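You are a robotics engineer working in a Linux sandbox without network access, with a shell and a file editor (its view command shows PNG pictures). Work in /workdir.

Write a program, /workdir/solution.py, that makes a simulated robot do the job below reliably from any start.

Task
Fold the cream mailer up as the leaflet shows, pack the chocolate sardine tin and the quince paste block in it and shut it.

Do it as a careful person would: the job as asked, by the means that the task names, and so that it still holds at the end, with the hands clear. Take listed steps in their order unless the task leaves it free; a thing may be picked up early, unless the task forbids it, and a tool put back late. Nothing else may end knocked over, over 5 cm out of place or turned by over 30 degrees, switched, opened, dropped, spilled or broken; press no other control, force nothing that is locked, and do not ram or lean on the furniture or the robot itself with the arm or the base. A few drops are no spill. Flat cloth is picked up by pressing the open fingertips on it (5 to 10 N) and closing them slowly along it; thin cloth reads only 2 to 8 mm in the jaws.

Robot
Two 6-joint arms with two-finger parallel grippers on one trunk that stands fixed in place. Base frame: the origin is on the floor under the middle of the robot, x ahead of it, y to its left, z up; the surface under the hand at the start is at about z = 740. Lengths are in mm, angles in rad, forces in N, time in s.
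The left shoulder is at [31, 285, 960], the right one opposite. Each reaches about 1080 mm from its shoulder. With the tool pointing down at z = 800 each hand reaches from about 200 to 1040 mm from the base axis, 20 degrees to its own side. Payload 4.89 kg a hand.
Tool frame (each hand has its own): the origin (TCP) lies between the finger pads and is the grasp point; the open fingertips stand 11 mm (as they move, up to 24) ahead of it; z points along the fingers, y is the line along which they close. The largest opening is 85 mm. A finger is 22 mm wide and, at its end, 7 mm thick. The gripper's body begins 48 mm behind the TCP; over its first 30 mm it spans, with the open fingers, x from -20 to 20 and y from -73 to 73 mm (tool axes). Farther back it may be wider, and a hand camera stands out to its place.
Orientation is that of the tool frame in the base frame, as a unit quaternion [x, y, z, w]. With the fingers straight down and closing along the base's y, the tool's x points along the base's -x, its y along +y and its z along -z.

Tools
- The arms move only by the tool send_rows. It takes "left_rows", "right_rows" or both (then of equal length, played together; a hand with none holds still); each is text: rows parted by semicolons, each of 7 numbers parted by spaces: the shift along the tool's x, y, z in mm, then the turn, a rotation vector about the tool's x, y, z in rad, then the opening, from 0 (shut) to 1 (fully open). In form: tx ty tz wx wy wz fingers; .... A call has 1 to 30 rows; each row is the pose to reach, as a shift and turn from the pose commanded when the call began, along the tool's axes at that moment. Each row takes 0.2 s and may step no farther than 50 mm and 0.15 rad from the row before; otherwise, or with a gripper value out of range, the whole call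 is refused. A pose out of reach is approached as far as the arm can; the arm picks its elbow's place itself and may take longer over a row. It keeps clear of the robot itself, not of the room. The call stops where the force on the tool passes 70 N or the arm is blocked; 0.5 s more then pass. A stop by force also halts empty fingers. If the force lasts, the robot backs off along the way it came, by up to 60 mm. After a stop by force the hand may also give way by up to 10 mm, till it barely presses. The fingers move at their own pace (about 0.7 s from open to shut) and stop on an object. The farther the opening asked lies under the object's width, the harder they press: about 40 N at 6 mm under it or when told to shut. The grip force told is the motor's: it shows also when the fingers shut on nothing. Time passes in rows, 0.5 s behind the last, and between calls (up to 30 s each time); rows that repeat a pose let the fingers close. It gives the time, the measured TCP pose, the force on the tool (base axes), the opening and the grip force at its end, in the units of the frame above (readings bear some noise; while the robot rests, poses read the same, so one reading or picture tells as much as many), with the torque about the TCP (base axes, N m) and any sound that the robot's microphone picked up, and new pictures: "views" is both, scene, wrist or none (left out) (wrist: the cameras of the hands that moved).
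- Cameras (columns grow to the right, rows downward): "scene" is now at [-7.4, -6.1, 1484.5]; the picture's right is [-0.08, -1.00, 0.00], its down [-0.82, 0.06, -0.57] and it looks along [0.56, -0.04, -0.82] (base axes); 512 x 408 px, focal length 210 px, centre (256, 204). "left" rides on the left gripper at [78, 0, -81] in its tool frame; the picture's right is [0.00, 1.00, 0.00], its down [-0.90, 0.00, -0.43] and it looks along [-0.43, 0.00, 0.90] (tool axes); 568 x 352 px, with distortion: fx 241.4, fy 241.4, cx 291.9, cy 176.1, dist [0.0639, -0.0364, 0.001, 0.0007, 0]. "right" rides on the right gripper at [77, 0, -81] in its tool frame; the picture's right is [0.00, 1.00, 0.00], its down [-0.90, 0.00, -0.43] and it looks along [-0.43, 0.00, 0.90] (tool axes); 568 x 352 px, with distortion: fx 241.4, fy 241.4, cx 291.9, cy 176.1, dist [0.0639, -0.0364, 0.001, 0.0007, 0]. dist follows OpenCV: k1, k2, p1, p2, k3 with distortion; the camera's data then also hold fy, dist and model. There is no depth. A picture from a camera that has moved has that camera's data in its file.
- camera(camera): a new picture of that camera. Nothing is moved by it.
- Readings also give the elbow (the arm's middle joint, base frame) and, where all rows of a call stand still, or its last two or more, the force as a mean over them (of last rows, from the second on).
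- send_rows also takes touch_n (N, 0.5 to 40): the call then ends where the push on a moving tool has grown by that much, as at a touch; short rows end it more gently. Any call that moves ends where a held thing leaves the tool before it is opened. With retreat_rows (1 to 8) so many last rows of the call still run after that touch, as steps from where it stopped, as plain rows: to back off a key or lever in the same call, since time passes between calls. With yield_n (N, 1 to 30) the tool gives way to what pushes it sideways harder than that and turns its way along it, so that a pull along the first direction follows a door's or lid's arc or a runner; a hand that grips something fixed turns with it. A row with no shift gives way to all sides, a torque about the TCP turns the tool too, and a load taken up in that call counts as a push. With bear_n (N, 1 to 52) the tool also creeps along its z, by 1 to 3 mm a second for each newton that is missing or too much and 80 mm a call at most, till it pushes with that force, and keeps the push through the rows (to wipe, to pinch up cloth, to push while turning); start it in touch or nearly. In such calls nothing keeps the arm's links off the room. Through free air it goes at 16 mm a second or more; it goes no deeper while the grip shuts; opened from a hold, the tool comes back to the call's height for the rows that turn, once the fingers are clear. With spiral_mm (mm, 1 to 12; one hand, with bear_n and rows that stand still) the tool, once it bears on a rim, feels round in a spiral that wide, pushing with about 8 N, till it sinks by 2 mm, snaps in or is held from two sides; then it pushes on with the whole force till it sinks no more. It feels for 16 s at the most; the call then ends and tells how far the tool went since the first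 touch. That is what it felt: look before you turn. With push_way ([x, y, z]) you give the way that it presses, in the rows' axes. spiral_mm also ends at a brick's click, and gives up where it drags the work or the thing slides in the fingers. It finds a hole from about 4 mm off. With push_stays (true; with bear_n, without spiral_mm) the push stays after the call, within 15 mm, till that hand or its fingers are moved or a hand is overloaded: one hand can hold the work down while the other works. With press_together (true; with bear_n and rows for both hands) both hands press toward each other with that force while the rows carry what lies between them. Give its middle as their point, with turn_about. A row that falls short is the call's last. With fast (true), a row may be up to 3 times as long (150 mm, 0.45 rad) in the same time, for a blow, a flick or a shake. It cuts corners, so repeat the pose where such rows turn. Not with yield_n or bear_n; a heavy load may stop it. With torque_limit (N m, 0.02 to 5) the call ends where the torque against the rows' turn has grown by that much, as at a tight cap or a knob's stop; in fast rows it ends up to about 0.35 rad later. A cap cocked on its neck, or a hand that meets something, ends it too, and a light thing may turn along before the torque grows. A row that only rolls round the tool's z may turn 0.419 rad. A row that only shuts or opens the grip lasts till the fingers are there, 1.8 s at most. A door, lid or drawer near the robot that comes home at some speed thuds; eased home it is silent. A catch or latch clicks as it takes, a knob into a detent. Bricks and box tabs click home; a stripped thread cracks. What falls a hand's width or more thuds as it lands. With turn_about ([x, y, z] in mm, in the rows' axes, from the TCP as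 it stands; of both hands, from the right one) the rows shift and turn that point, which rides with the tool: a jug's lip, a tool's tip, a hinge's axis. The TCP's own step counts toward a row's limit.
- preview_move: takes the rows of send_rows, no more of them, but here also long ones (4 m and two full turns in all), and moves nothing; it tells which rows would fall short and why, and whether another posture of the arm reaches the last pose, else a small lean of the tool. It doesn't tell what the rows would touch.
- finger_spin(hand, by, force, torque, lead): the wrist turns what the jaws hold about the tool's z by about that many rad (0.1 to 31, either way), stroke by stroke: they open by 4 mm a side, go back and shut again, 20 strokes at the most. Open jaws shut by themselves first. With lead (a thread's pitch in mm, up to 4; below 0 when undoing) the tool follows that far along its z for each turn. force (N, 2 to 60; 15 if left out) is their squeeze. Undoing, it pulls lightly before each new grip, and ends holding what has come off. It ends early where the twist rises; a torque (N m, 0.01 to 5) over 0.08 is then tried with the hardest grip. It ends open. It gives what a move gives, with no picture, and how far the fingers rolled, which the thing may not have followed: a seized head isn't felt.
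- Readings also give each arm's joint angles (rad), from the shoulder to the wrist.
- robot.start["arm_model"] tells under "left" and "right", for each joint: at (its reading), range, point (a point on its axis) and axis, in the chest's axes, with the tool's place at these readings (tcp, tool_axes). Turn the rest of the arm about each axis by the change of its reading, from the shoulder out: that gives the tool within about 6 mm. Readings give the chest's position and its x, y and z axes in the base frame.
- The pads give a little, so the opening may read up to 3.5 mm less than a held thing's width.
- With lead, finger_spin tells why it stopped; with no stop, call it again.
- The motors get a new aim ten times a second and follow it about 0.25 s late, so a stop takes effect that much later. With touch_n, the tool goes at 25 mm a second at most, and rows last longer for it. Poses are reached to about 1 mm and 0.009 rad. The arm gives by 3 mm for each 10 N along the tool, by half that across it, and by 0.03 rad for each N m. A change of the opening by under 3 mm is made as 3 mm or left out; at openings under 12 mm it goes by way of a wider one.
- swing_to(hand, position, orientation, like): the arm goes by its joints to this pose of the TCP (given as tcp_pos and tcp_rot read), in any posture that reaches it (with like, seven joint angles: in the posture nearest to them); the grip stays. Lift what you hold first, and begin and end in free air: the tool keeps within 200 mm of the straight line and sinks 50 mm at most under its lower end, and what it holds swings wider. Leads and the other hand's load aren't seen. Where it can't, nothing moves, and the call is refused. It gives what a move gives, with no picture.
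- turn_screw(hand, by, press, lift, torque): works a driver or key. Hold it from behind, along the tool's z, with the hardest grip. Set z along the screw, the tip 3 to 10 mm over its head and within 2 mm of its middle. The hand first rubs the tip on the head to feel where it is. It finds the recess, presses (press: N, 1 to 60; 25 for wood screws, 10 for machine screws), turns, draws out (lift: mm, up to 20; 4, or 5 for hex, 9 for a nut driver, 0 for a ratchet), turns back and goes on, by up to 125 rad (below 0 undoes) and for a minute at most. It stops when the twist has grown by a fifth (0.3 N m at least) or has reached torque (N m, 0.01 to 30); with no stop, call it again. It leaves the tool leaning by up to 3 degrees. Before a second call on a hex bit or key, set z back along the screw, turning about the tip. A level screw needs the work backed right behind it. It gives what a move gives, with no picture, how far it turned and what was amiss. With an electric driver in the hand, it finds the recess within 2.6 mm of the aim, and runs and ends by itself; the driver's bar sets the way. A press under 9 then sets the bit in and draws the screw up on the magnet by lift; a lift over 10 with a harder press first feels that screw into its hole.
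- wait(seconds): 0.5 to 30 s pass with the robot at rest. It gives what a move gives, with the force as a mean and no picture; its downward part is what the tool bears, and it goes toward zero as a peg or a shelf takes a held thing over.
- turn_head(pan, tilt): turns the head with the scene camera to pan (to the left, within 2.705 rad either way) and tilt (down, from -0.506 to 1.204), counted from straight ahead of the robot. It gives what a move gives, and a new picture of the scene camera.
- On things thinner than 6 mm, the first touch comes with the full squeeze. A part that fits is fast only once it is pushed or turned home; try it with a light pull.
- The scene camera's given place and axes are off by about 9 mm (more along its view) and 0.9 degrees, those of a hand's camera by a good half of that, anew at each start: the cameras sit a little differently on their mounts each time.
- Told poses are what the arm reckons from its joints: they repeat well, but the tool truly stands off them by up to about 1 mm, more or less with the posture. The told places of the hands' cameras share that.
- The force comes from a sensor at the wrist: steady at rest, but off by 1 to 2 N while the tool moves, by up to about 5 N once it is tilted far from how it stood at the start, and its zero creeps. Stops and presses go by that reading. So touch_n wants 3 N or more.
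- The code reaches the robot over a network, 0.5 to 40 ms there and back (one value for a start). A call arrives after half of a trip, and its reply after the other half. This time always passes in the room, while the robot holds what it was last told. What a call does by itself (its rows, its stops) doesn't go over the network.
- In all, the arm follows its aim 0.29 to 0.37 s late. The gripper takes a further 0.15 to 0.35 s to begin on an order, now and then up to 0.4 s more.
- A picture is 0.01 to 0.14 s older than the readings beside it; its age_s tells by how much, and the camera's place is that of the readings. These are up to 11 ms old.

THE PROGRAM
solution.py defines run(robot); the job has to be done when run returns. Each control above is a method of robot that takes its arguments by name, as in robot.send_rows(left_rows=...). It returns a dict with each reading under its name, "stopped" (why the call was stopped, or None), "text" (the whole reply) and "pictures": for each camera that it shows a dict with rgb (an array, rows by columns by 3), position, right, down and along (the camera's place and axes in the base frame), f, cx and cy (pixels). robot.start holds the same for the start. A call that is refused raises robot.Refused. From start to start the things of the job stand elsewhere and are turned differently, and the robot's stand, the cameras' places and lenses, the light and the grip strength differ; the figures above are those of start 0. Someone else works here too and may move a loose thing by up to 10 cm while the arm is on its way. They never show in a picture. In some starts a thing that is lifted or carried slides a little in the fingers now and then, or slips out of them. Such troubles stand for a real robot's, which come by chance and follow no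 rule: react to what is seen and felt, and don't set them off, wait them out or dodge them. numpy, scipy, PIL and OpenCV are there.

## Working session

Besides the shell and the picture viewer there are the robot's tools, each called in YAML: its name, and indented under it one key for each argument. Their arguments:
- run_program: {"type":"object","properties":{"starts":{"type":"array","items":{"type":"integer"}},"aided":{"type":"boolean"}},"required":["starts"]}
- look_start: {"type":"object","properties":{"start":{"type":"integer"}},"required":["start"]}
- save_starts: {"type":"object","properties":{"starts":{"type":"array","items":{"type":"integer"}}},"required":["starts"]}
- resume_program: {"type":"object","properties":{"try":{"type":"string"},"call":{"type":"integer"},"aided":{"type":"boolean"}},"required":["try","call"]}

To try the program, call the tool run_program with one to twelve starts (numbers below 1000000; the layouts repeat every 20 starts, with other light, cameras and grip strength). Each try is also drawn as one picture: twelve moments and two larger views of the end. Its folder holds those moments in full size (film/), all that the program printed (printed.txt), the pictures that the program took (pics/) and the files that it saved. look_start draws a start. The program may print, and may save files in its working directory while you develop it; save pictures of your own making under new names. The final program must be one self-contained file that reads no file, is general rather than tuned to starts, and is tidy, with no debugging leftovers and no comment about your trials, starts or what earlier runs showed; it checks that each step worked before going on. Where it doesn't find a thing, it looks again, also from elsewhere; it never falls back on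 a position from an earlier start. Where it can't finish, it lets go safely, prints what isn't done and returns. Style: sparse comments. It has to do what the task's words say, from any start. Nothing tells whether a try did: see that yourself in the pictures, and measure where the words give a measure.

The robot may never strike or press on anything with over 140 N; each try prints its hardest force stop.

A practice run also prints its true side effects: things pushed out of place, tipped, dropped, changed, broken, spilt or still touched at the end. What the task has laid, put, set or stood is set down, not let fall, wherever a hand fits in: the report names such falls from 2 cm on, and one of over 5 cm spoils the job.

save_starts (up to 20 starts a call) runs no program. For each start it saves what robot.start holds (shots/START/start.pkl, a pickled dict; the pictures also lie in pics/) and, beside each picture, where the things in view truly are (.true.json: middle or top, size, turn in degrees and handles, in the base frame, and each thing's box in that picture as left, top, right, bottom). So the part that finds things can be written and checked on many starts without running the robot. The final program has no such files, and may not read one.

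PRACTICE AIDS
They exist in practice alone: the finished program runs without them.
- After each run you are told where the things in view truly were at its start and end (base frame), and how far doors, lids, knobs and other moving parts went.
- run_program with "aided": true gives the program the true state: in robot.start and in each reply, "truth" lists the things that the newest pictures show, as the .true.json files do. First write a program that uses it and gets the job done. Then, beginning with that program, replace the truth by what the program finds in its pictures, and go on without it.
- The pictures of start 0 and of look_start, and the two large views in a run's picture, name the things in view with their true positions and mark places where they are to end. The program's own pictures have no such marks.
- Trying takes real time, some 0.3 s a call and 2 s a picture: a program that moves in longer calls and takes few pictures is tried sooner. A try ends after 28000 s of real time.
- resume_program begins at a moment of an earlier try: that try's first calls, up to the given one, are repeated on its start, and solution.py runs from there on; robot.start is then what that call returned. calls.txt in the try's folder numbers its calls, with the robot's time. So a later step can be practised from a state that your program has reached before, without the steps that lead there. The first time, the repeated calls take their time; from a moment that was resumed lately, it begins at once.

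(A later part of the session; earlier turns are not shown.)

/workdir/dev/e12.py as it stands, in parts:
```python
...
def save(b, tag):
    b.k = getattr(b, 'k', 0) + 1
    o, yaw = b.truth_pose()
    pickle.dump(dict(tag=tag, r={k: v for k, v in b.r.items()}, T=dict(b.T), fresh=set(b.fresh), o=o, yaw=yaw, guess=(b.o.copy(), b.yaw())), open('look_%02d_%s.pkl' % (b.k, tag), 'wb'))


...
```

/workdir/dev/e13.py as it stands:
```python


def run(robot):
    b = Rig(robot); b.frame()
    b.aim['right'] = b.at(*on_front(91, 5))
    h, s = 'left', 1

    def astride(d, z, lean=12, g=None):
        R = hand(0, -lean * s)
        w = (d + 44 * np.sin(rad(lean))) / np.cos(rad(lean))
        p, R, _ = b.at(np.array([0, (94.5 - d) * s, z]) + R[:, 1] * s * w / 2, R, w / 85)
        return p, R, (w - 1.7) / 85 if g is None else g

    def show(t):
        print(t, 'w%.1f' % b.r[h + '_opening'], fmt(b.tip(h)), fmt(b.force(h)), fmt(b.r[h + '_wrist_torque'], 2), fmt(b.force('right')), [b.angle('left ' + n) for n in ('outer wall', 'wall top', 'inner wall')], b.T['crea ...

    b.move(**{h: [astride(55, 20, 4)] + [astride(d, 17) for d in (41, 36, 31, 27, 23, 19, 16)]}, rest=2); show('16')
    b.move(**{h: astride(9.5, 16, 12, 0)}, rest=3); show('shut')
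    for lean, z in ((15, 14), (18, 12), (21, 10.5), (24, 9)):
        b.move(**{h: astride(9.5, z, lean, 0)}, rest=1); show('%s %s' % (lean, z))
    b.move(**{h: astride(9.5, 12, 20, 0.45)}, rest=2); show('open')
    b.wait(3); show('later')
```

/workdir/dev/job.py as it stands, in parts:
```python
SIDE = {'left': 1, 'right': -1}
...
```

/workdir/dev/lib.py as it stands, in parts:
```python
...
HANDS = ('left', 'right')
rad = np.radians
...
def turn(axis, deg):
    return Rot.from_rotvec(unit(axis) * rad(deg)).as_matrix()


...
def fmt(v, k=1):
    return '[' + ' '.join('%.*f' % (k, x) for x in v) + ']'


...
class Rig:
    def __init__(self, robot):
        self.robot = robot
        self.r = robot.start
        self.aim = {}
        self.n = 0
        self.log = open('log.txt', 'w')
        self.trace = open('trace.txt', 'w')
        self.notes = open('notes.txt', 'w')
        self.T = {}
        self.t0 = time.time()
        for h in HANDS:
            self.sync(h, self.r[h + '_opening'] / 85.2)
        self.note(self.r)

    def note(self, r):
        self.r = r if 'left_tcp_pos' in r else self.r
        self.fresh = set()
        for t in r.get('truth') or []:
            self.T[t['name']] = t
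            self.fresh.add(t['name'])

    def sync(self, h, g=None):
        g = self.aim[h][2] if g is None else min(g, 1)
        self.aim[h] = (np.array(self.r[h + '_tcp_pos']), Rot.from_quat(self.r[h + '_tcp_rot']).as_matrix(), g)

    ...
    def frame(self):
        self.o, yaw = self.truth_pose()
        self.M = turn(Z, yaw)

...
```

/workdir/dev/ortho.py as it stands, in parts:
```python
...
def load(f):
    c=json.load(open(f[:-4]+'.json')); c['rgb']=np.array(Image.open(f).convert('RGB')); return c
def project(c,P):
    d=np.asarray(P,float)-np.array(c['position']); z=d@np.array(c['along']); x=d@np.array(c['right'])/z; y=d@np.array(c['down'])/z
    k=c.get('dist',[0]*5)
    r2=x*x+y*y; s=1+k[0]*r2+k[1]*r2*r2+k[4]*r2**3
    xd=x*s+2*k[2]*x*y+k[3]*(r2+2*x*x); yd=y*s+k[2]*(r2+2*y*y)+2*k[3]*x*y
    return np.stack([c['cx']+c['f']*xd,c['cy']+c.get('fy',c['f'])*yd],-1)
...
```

resume_program:
  try: "045_start13"
  call: 109
  aided: true

```text
start 13: the program ran to its end; ended at 272 s after 8 calls; force stops 0; side effects: parcel front is still touched; picture: runs/047_start13/film.png
truly, at the start (base frame, mm): cream mailer middle [391.0, 104.0, 741.0], turned -90.0 degrees; chocolate sardine tin middle [390.0, -251.0, 758.0], turned -11.0 degrees; cream mailer inside top [395.0, 104.0, 743.0], turned -90.0 degrees; quince paste block middle [380.0, -344.0, 758.0], turned -4.0 degrees; cream mailer lid middle [576.0, 104.0, 741.0], turned to -0.0 degrees (shut 90.0, open 0.0); order board middle [385.0, -297.0, 744.0], turned -7.0 degrees; cream mailer back wall middle [485.0, 104.0, 741.0], turned to -0.0 degrees (shut 90.0, open 0.0); cream mailer right lid wing middle [576.0, -4.0, 741.0], turned to 0.0 degrees (shut 90.0, open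 0.0); cream mailer tuck flap middle [665.0, 103.0, 741.0], turned to -0.0 degrees (shut 90.0, open 0.0); cream mailer right back ear middle [483.0, -12.0, 741.0], turned to 0.0 degrees (shut 90.0, open 0.0); cream mailer left lid wing middle [577.0, 211.0, 741.0], turned to 0.0 degrees (shut 90.0, open 0.0); leaflet middle [811.0, 83.0, 873.0], turned -91.0 degrees; cream mailer left back ear middle [484.0, 220.0, 741.0], turned to 0.0 degrees (shut 90.0, open 0.0); cream mailer right outer wall middle [390.0, -24.0, 741.0], turned to -0.0 degrees (shut 90.0, open 0.0); cream mailer left outer wall middle [391.0, 232.0, 741.0], turned to -0.0 degrees (shut 90.0, open 0.0); cream mailer right wall top middle [390.0, -62.0, 741.0], turned to 0.0 degrees (shut 90.0, open 0.0)
truly, at the end (base frame, mm): cream mailer middle [354.0, 102.0, 741.0], turned -90.0 degrees; chocolate sardine tin middle [390.0, -251.0, 758.0], turned -11.0 degrees; quince paste block middle [380.0, -344.0, 758.0], turned -4.0 degrees; cream mailer left inner wall middle [353.0, 188.0, 777.0], turned to 95.4 degrees (shut 90.0, open 0.0); cream mailer left outer wall middle [353.0, 195.0, 776.0], turned to 89.6 degrees (shut 90.0, open 0.0); cream mailer left back ear middle [386.0, 192.0, 775.0], turned to 89.5 degrees (shut 90.0, open 0.0); cream mailer left front ear middle [321.0, 192.0, 774.0], turned to 89.5 degrees (shut 90.0, open 0.0); cream mailer left wall top middle [353.0, 192.0, 811.0], turned to 84.0 degrees (shut 90.0, open 0.0); cream mailer front wall middle [295.0, 101.0, 776.0], turned to 90.9 degrees (shut 90.0, open 0.0); cream mailer right front ear middle [322.0, 11.0, 774.0], turned to 88.6 degrees (shut 90.0, open 0.0); cream mailer back wall middle [413.0, 102.0,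 776.0], turned to 89.1 degrees (shut 90.0, open 0.0); cream mailer right back ear middle [387.0, 13.0, 775.0], turned to 91.2 degrees (shut 90.0, open 0.0); cream mailer left lid wing middle [426.0, 210.0, 867.0], turned to 1.3 degrees (shut 90.0, open 0.0); cream mailer right outer wall middle [354.0, -26.0, 748.0], turned to 10.6 degrees (shut 90.0, open 0.0); cream mailer lid middle [427.0, 102.0, 866.0], turned to -12.1 degrees (shut 90.0, open 0.0); cream mailer right wall top middle [355.0, -63.0, 755.0], turned to 1.1 degrees (shut 90.0, open 0.0)
truly, parts that move: cream mailer lid turns from 90 (shut) to 0 (open) degrees: -0 at the start, -12.1 to -0 on the way, -12.1 at the end; cream mailer back wall turns from 90 (shut) to 0 (open) degrees: -0 at the start, -0 to 89.1 on the way, 89.1 at the end; cream mailer right lid wing turns from 90 (shut) to 0 (open) degrees: 0 at the start, 0 to 0 on the way, 0 at the end; cream mailer tuck flap turns from 90 (shut) to 0 (open) degrees: -0 at the start, -0 to -0 on the way, -0 at the end; cream mailer right back ear turns from 90 (shut) to 0 (open) degrees: 0 at the start, 0 to 91.2 on the way, 91.2 at the end; cream mailer left lid wing turns from 90 (shut) to 0 (open) degrees: 0 at the start, 0 to 1.3 on the way, 1.3 at the end; cream mailer left back ear turns from 90 (shut) to 0 (open) degrees: 0 at the start, 0 to 90 on the way, 89.5 at the end; cream mailer right outer wall turns from 90 (shut) to 0 (open) degrees: -0 at the start, -0 to 10.6 on the way, 10.6 at the end
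16 w25.6 [-0.1 91.0 21.4] [-0.4 -2.3 6.5] [-0.07 0.07 0.03] [-0.9 -2.3 4.4] [89.6, 73.7, 98.5] 0
shut w17.3 [-0.2 93.2 21.3] [-1.5 -0.8 12.4] [-0.67 0.30 0.07] [-0.7 -2.4 4.2] [90.4, 69.6, 110.4] 0
15 14 w18.8 [0.2 93.7 21.1] [-5.0 2.0 21.3] [-1.05 0.62 0.14] [-0.3 0.1 4.7] [90.4, 74.9, 105.3] 0
  #4 heard: click, click
18 12 w20.7 [0.6 94.5 20.6] [-0.3 0.3 17.0] [-1.36 0.18 0.06] [0.8 -0.8 4.4] [90.4, 80.7, 99.6] 0
21 10.5 w23.9 [0.8 95.4 20.3] [-1.5 0.3 17.9] [-1.31 0.19 0.06] [1.4 -0.5 2.2] [90.4, 82.4, 98.0] 0
24 9 w26.0 [0.8 96.4 19.8] [-1.6 1.1 19.0] [-1.46 0.20 0.08] [0.7 -1.7 6.4] [90.4, 83.9, 96.5] 0
open w38.8 [-0.3 97.7 17.2] [0.5 -0.9 0.2] [0.09 0.07 0.07] [-0.1 -1.6 4.3] [89.6, 84.0, 95.4] 0
later w38.8 [-0.2 97.7 17.3] [0.5 -0.9 0.3] [0.13 0.04 0.06] [0.0 -1.1 3.6] [89.6, 84.0, 95.4] 0
```

```bash
cd /workdir; ls runs/045_start11/*.pkl | xargs -n1 basename | tr '\n' ' '; python3 - <<'EOF'
import pickle,glob,numpy as np,cv2
from PIL import Image
ims=[]
for f in sorted(glob.glob('runs/045_start11/look_*.pkl')):
    d=pickle.load(open(f,'rb'))
    if d['tag'] in('start','item','near','held','placed'): continue
    for h,p in d['r']['pictures'].items():
        im=p['rgb'].copy(); cv2.putText(im,d['tag']+' '+h,(5,20),0,.7,(255,255,0),2); ims.append(cv2.resize(im,None,fx=.66,fy=.66,interpolation=cv2.INTER_AREA))
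while len(ims)%5: ims.append(ims[0]*0)
Image.fromarray(np.vstack([np.hstack(ims[i:i+5]) for i in range(0,len(ims),5)])).save('/tmp/m.png'); print(len(ims))
EOF
```

```text
look_01_start.pkl look_02_cal.pkl look_03_cal.pkl look_04_cal.pkl look_05_square.pkl look_06_front.pkl look_07_back.pkl look_08_rightears.pkl look_09_leftears.pkl look_10_raised.pkl look_11_leftside.pkl look_12_rightside.pkl look_13_box.pkl look_14_item.pkl look_15_near.pkl look_16_held.pkl look_17_placed.pkl look_18_item.pkl look_19_near.pkl look_20_held.pkl look_21_placed.pkl look_22_packed.pkl look_23_rightwing.pkl look_24_wings.pkl look_25_tuck.pkl look_26_lowered.pkl look_27_shut.pkl 30
```

View /tmp/m.png

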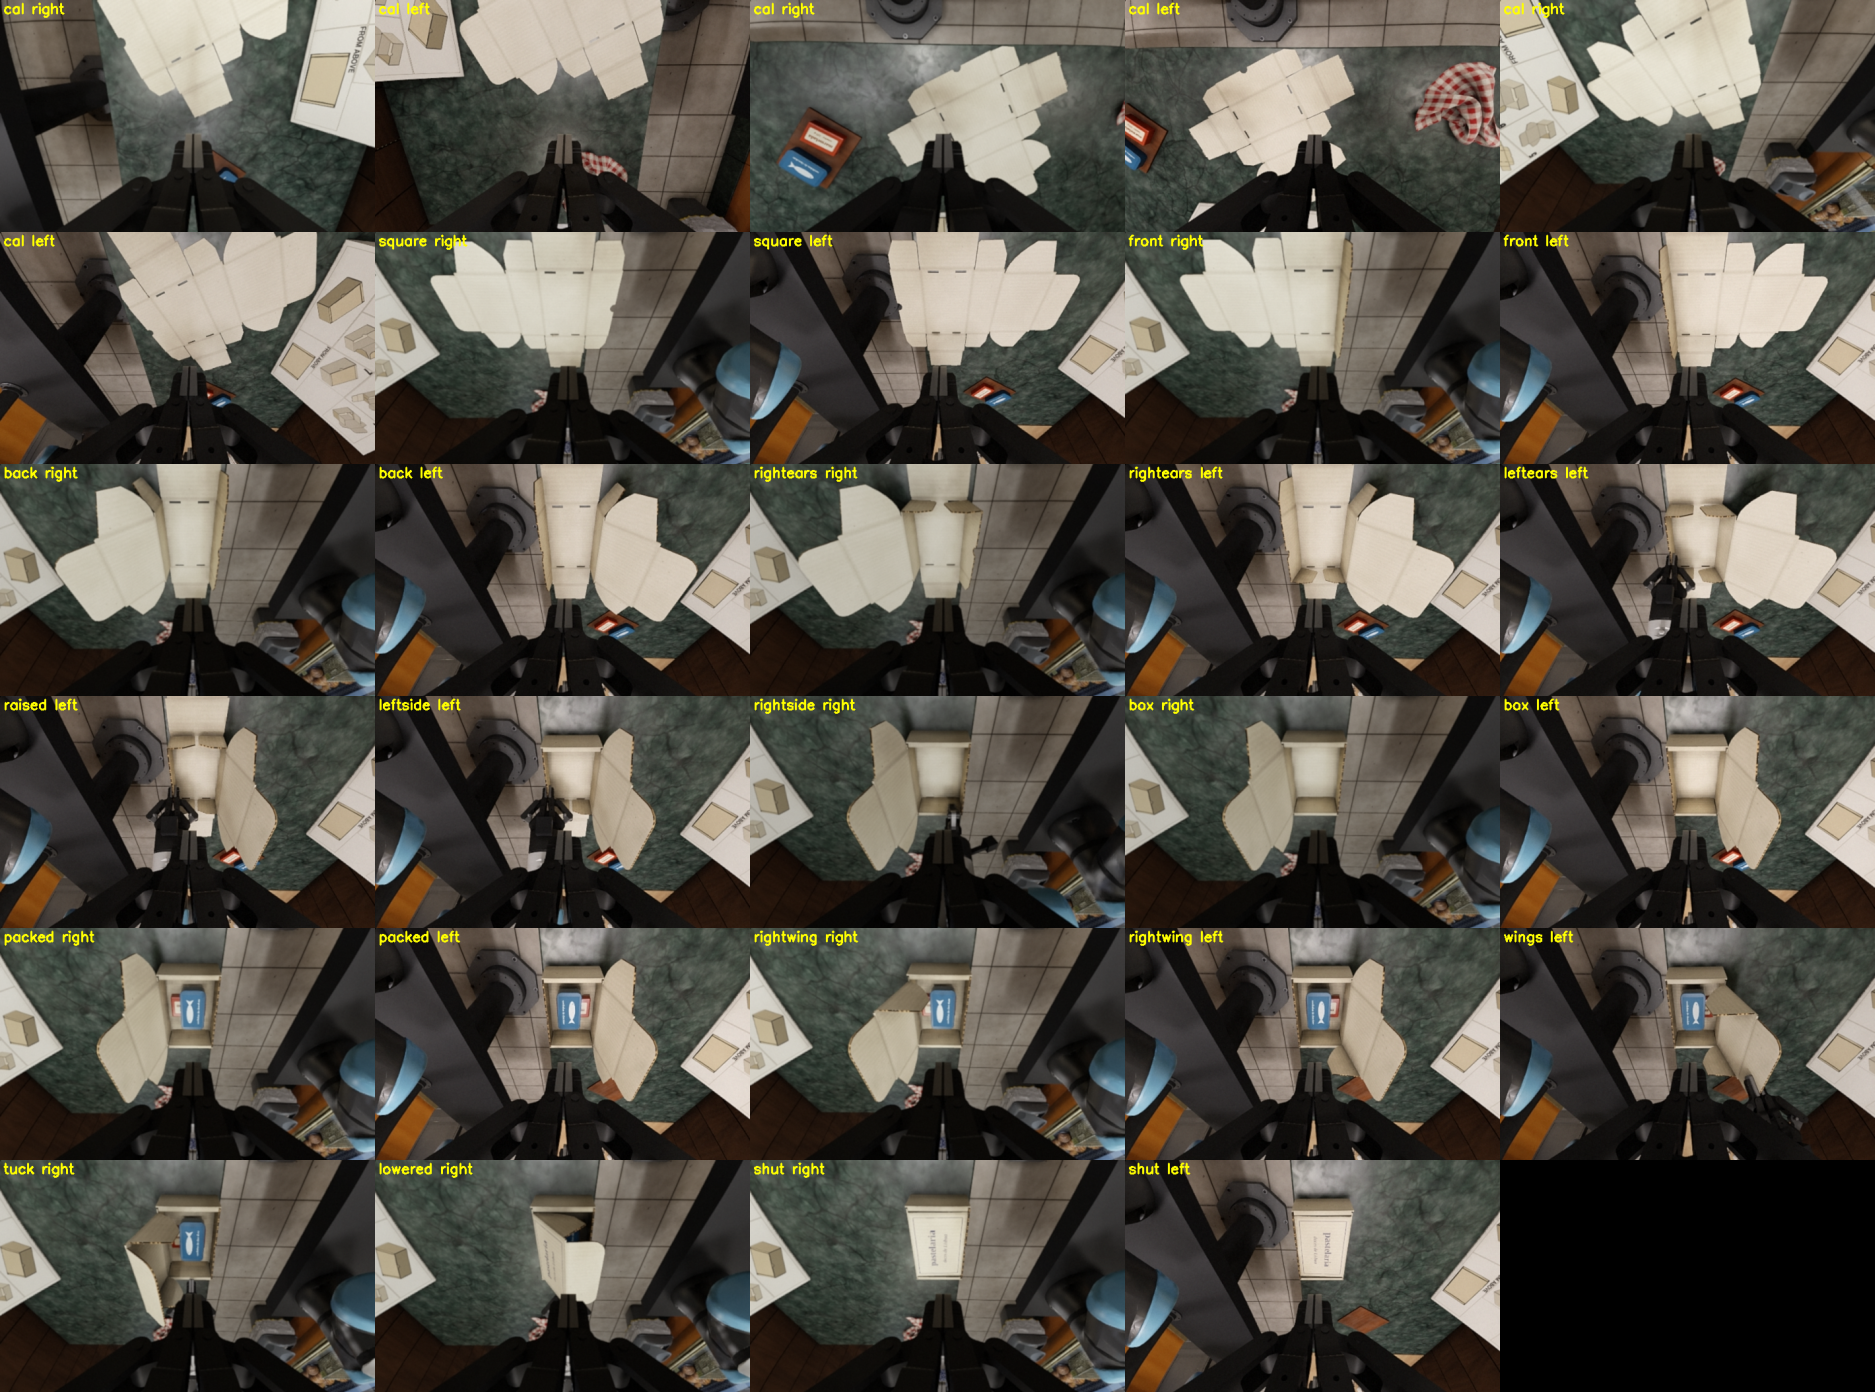

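```bash
cd /workdir && cat > dev/see.py <<'EOF'


def rect(x0, x1, y0, y1):
    return [(x0, y0), (x1, y0), (x1, y1), (x0, y1)]


def blank():
    """name: (parent, point on its crease, direction away from the crease, outline), as the card lies flat."""
    tuck = [(242.5, 77), (285, 77), (295, 74.3), (302.3, 67), (305, 57)]
    panels = {'base': (None, None, None, rect(-59, 59, -93, 93)),
              'front': ('base', (-59, 0), (-1, 0), rect(-128, -59, -90, 90)),
              'back': ('base', (59, 0), (1, 0), rect(59, 128, -90, 90)),
              'lid': ('back', (128, 0), (1, 0), rect(128, 242.5, -82.5, 82.5)),
              'tuck': ('lid', (242.5, 0), (1, 0), tuck + [(x, -y) for x, y in tuck[::-1]])}
    ear = [(62, 90), (126, 90), (124, 119), (109, 144.5), (62, 144.5)]
    for h, s in SIDE.items():
        for name, parent, y, outline in (
                ('front ear', 'front', 90, [(-x, y) for x, y in ear]), ('back ear', 'back', 90, ear),
                ('wing', 'lid', 82.5, [(130, 82.5), (233, 82.5), (213, 141), (178, 141), (155, 128), (140, 112), (132, 96)]),
                ('outer', 'base', 93, rect(-60.5, 60.5, 93, 162)), ('top', h + ' outer', 162, rect(-56.5, 56.5, 162, 169)),
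                ('inner', h + ' top', 169, [(-56.5, 169), (56.5, 169), (53.3, 236), (-53.3, 236)])):
            panels[h + ' ' + name] = (parent, (0, y * s), (0, s), [(u, v * s) for u, v in outline])
    return panels


class Panel:
    def __init__(self, parent, hinge, away, outline):
        self.parent = parent
        if parent:
            self.hinge, self.axis = np.array([*hinge, 1.5]), np.array([away[1], -away[0], 0.])
        corners = np.c_[np.array(outline, float), np.full(len(outline), 1.5)]
        sides = np.roll(corners, -1, 0) - corners
        lengths = np.linalg.norm(sides, axis=1)
        self.out = np.cross(sides, Z) / lengths[:, None]
        self.out *= np.sign((corners[0] - corners.mean(0)) @ self.out[0])
        self.limit = (corners * self.out).sum(1)
        counts = np.maximum(lengths / 7, 1).astype(int)
        self.points = np.vstack([c + s * (np.arange(n)[:, None] + 0.5) / n for c, s, n in zip(corners, sides, counts)])
        self.normals = np.repeat(self.out, counts, 0)
        self.crease = abs((self.points - self.hinge) @ [*away, 0]) < 0.1 if parent else np.zeros(len(self.points), bool)


PANELS = {name: Panel(*p) for name, p in blank().items()}
HINGES = list(PANELS)[1:]


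def placed(state):
    """Each panel's turn and shift from the flat card to the base frame."""
    out = {'base': (turn(Z, state['yaw']), np.array([state['x'], state['y'], TABLE]))}
    for name in HINGES:
        p = PANELS[name]
        R, (P, t) = turn(p.axis, state[name]), out[p.parent]
        out[name] = P @ R, t + P @ (p.hinge - R @ p.hinge)
    return out


def gripper_spheres(opening):
    w = opening / 2
    out = [(0, 0, -h, 46) for h in range(110, 330, 25)] + [(80, 0, -105, 34), (-45, 0, -105, 28)]
    for s in (1, -1):
        out += [(0, s * (w + 5), z, 15) for z in (14, 0, -14)]
        out += [(0, s * y, z, 23) for y, z in np.linspace((w + 12, -28), (50 + w / 4, -66), 5)] + [(0, 22 * s, -70, 30)]
    return np.array(out, float)


class View:
    def __init__(self, picture, reading, mount=np.zeros(6), white=None):
        self.picture, self.mount = picture, np.array(mount)
        self.given = np.c_[picture['right'], picture['down'], picture['along']]
        self.rgb = cv2.GaussianBlur(picture['rgb'].astype(np.float32), (0, 0), 0.7) + 1
        if white is not None:
            self.rgb *= (white.mean() / white).astype(np.float32)
        free = np.ones(self.rgb.shape[:2], np.uint8)
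        for h in HANDS:
            spheres = gripper_spheres(reading[h + '_opening'])
            centres = reading[h + '_tcp_pos'] + Rot.from_quat(reading[h + '_tcp_rot']).apply(spheres[:, :3])
            depth = (centres - picture['position']) @ self.given[:, 2]
            for uv, d, r in zip(self.project(centres), depth, spheres[:, 3]):
                if d > r + 10 and abs(uv).max() < 2000:
                    cv2.circle(free, tuple(np.round(uv).astype(int).tolist()), int(picture['f'] * r / d) + 2, 0, -1)
        self.free = cv2.erode(free, np.ones((5, 5)), borderValue=0).astype(np.float32)

    def pose(self):
        return self.picture['position'] + self.given @ self.mount[:3], self.given @ Rot.from_rotvec(rad(self.mount[3:])).as_matrix()

    def project(self, points):
        c, (eye, axes) = self.picture, self.pose()
        q = (points - eye) @ axes
        z = np.maximum(q[..., 2], 1)
        x, y = q[..., 0] / z, q[..., 1] / z
        k = c.get('dist', [0] * 5)
        r = np.minimum(x * x + y * y, 2.2)
        s = 1 + r * (k[0] + r * (k[1] + r * k[4]))
        return np.stack([c['cx'] + CENTRE + c['f'] * (x * s + 2 * k[2] * x * y + k[3] * (r + 2 * x * x)),
                         c['cy'] + CENTRE + c.get('fy', c['f']) * (y * s + k[2] * (r + 2 * y * y) + 2 * k[3] * x * y)], -1)


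def sample(image, uv):
    uv = np.asarray(uv, np.float32)
    flat = uv.reshape(-1, uv.shape[-2], 2)
    return cv2.remap(image, flat, None, cv2.INTER_LINEAR).reshape(uv.shape[:-1] + image.shape[2:])


def hidden(eye, points, frames, own, margin):
    out = np.zeros(len(points), bool)
    far = np.linalg.norm(points - eye, axis=1)
    for i, (name, (R, t)) in enumerate(frames.items()):
        e, d = (eye - t) @ R, (points - eye) @ R
        k = (1.5 - e[2]) / np.where(d[:, 2] == 0, 1e-9, d[:, 2])
        inside = ((e + k[:, None] * d) @ PANELS[name].out.T < PANELS[name].limit + 1).all(1)
        out |= inside & (k > 0) & ((k - 1) * far < margin) & (own != i)
    return out


class Outline:
    """The edges of the card that a view should show, as points that ride on their panels."""

    def __init__(self, view, state):
        self.view = view
        frames, eye = placed(state), view.pose()[0]
        parts = []
        for i, (name, (R, t)) in enumerate(frames.items()):
            p = PANELS[name]
            sight = (eye - t) @ R - p.points
            lift = np.where((sight * p.normals).sum(1) > 0, 0, 1.5 * np.sign(sight[:, 2]))
            keep = ~p.crease | (abs(state.get(name, 0)) > 35)
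            for child in HINGES:
                if PANELS[child].parent == name:
                    keep &= np.linalg.norm(np.cross(p.points - PANELS[child].hinge, PANELS[child].axis), axis=1) > 0.1
            local = (p.points + lift[:, None] * Z)[keep]
            parts.append((np.full(len(local), i), local, local @ R.T + t, p.normals[keep] @ R.T, np.cross(Z, p.normals[keep]) @ R.T, p.crease[keep]))
        own, local, points, out, along, crease = map(np.concatenate, zip(*parts))
        uv = view.project(points)
        seen = sample(view.free, uv) > 0.9
        seen &= ~hidden(eye, points, frames, own, -4) & (crease | ~hidden(eye, points + 4 * out, frames, own, 2.5))
        tangent = view.project(points + along) - uv
        size = np.linalg.norm(tangent, axis=1)
        normal = tangent[:, ::-1] * [1, -1] / size[:, None]
        normal *= np.sign(((view.project(points + out) - uv) * normal).sum(1))[:, None]
        self.own, self.local, self.uv, self.normal, self.crease = (v[seen] for v in (own, local, uv, normal, crease))
        self.weight = np.minimum(size[seen] / 0.6, 1.5) * np.where(self.crease, 0.5, 1)

    def shifts(self, state):
        R, t = map(np.array, zip(*placed(state).values()))
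        points = np.einsum('nij,nj->ni', R[self.own], self.local) + t[self.own]
        return ((self.view.project(points) - self.uv) * self.normal).sum(1)

    def response(self, reach):
        steps = np.arange(-reach - 3, reach + 2)
        line = self.uv[:, None] + self.normal[:, None] * steps[:, None]
        aside = (self.normal[:, ::-1] * [2, -2])[:, None]
        colour = sum(sample(self.view.rgb, line + k * aside) for k in (-1, 0, 1)) / 3
        change = (colour[:, 4:] - colour[:, 2:-2]) / (colour[:, 4:] + colour[:, 2:-2] + 40)
        grey = change.mean(2, keepdims=True)
        strength = np.sqrt(grey[..., 0] ** 2 + 3 * ((change - grey) ** 2).sum(2))
        return strength * cardness(colour[:, :-4])


def cardness(rgb):
    return np.clip((np.log(rgb[..., 0] / rgb[..., 2]) + 0.12) / 0.06, 0, 1) * np.clip((rgb[..., 0] - 30) / 25, 0, 1)
EOF
cat > dev/vt.py <<'EOF'
import sys, glob, pickle, time, numpy as np, cv2
from PIL import Image
exec(open('/workdir/dev/lib.py').read()); SIDE={'left':1,'right':-1}; TABLE=740; CENTRE=0
exec(open('/workdir/dev/see.py').read())
NAMES={'front':'front wall','back':'back wall','lid':'lid','tuck':'tuck flap'}
for h in HANDS: NAMES.update({h+' front ear':h+' front ear',h+' back ear':h+' back ear',h+' wing':h+' lid wing',h+' outer':h+' outer wall',h+' top':h+' wall top',h+' inner':h+' inner wall'})
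def looks(run): return [pickle.load(open(f,'rb')) for f in sorted(glob.glob('/workdir/runs/%s/look_*.pkl'%run))]
def truth(d):
    s={k:d['T'].get('cream mailer '+v,{}).get('now',0) for k,v in NAMES.items()}; s.update(x=d['o'][0],y=d['o'][1],yaw=d['yaw']); return s
def draw(v,state,k=2):
    im=cv2.resize(np.clip(v.rgb*(0.5+0.5*v.free[...,None]),0,255).astype(np.uint8),None,fx=k,fy=k,interpolation=cv2.INTER_CUBIC); o=Outline(v,state)
    for p,r in zip(o.uv,o.response(1).max(1)): cv2.circle(im,tuple(np.round((p+.5)*k-.5).astype(int).tolist()),1,(0,0,255) if r>.04 else (255,0,0),-1)
    return im
def sheet(ims,n,f='/tmp/m.png'):
    ims=list(ims)
    while len(ims)%n: ims.append(ims[0]*0)
    Image.fromarray(np.vstack([np.hstack(ims[i:i+n]) for i in range(0,len(ims),n)])).save(f)
EOF
cat > /tmp/t1.py <<'EOF'
exec(open('/workdir/dev/vt.py').read())
for run in ('044_start12','045_start11','045_start13'):
    L=looks(run); W={}
    for d in L:
        if d['tag'] in('item','near','held','placed','start'): continue
        s=truth(d); out=''
        for h,p in sorted(d['r']['pictures'].items()):
            v=View(p,d['r']); F=placed(s); eye=v.pose()[0]
            P=np.vstack([(0.6*PANELS[n].points+0.4*PANELS[n].points.mean(0))@R.T+t for n,(R,t) in F.items() if 'top' not in n]); own=np.concatenate([np.full(len(PANELS[n].points),i) for i,n in enumerate(F) if 'top' not in n])
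            uv=v.project(P); ok=(sample(v.free,uv)>.9)&~hidden(eye,P,F,own,0); c=sample(v.rgb,uv)[ok]
            W.setdefault(h,np.median(c,0)); y=lambda c:np.log(c[:,0]/c[:,2])-np.log(W[h][0]/W[h][2])
            G=np.array([[x,yy,740] for x in np.arange(0,300,10) for yy in np.arange(-300,300,10)])+[s['x'],s['y'],0]; uv=v.project(G); ok=(sample(v.free,uv)>.9)&~hidden(eye,G,F,G[:,0]*0-1,20); g=sample(v.rgb,uv)[ok]
            out+=' %s card R%s y%s | table R%s y%s'%(h[0],fmt(np.percentile(c[:,0],[10,50,90]),0),fmt(np.percentile(y(c),[10,50,90]),2),fmt(np.percentile(g[:,0],[50,85]),0),fmt(np.percentile(y(g),[50,80]),2))
        if d['tag'] in('square','rightears','box','raised','shut'): print(d['tag'][:6],out)
    print(run,W)
EOF
python3 /tmp/t1.py
```

```text
square  l card R[188 202 209] y[-0.02 0.01 0.04] | table R[57 72] y[-0.08 -0.04] r card R[212 237 245] y[-0.02 0.00 0.05] | table R[71 98] y[-0.08 -0.03]
righte  l card R[153 208 222] y[-0.00 0.03 0.22] | table R[59 132] y[-0.04 0.01] r card R[144 184 204] y[-0.00 0.04 0.22] | table R[59 84] y[-0.04 0.00]
raised  l card R[121 155 201] y[0.03 0.12 0.30] | table R[62 93] y[-0.08 -0.01]
box  l card R[106 162 184] y[0.05 0.12 0.35] | table R[59 105] y[-0.08 -0.02] r card R[137 186 203] y[0.06 0.11 0.37] | table R[62 96] y[-0.07 -0.01]
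shut  l card R[112 184 218] y[-0.00 0.08 0.20] | table R[63 83] y[-0.09 -0.06] r card R[143 190 225] y[-0.00 0.02 0.15] | table R[62 81] y[-0.08 -0.03]
044_start12 {'left': array([215.18677, 209.71793, 190.19037], dtype=float32), 'right': array([227.82812, 219.22888, 201.89969], dtype=float32)}
square  l card R[202 216 220] y[-0.01 0.00 0.05] | table R[68 79] y[-0.11 -0.09] r card R[201 213 217] y[-0.02 -0.01 0.04] | table R[71 85] y[-0.10 -0.08]
righte  l card R[166 213 222] y[0.00 0.03 0.20] | table R[67 82] y[-0.09 -0.06] r card R[149 187 195] y[-0.01 0.02 0.20] | table R[62 82] y[-0.09 -0.05]
raised  l card R[135 173 205] y[0.04 0.12 0.31] | table R[68 83] y[-0.09 -0.08]
box  l card R[139 185 216] y[0.05 0.12 0.34] | table R[74 92] y[-0.09 -0.08] r card R[123 166 188] y[0.04 0.10 0.32] | table R[67 87] y[-0.10 -0.06]
shut  l card R[111 153 231] y[-0.00 0.16 0.27] | table R[75 93] y[-0.10 -0.09] r card R[104 197 227] y[-0.01 0.05 0.25] | table R[77 94] y[-0.10 -0.07]
045_start11 {'left': array([210.26666, 199.04575, 184.68094], dtype=float32), 'right': array([223.27893, 217.59187, 200.39728], dtype=float32)}
square  l card R[206 221 234] y[-0.03 -0.01 0.02] | table R[58 70] y[-0.22 -0.20] r card R[203 212 219] y[-0.02 0.00 0.03] | table R[58 87] y[-0.20 -0.18]
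righte  l card R[125 175 200] y[-0.01 0.03 0.19] | table R[50 89] y[-0.19 -0.07] r card R[147 199 212] y[-0.01 0.03 0.16] | table R[56 79] y[-0.20 -0.17]
raised  l card R[110 151 201] y[0.01 0.11 0.27] | table R[59 79] y[-0.18 -0.11]
045_start13 {'left': array([208.59361, 202.13179, 190.34178], dtype=float32), 'right': array([210.79477, 206.0117 , 189.39365], dtype=float32)}
```

```bash
cd /workdir && ls dev runs | head -120
```

```text
dev:
chain.py
dry.py
e1.py
e10.py
e11.py
e12.py
e13.py
e2.py
e3.py
e4.py
e5.py
e6.py
e7.py
e8.py
e9.py
g1.py
g10.py
g11.py
g12.py
g13.py
g2.py
g3.py
g4.py
g5.py
g6.py
g7.py
g8.py
g9.py
geo.py
job.py
job_043.py
job_old27.py
lib.py
ortho.py
replay.py
s1.py
see.py
vt.py

runs:
002_start13
003_start13
004_start13
005_start13
006_start13
007_start13
008_start13
009_start13
010_start13
011_start13
012_start13
013_start13
014_start13
015_start13
016_start1
017_start1
017_start11
017_start12
017_start4
018_start1
019_start1
020_start1
020_start11
021_start1
021_start4
022_start1
022_start4
023_start1
023_start4
024_start12
024_start4
025_start12
026_start12
026_start4
027_start12
027_start4
028_start12
028_start7
029_start12
029_start4
030_start12
031_start12
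032_start12
033_start11
033_start4
034_start4
035_start12
035_start4
036_start4
037_start4
038_start4
039_start4
040_start4
041_start4
042_start4
043_start4
044_start11
044_start12
045_start11
045_start13
046_start13
047_start13
```

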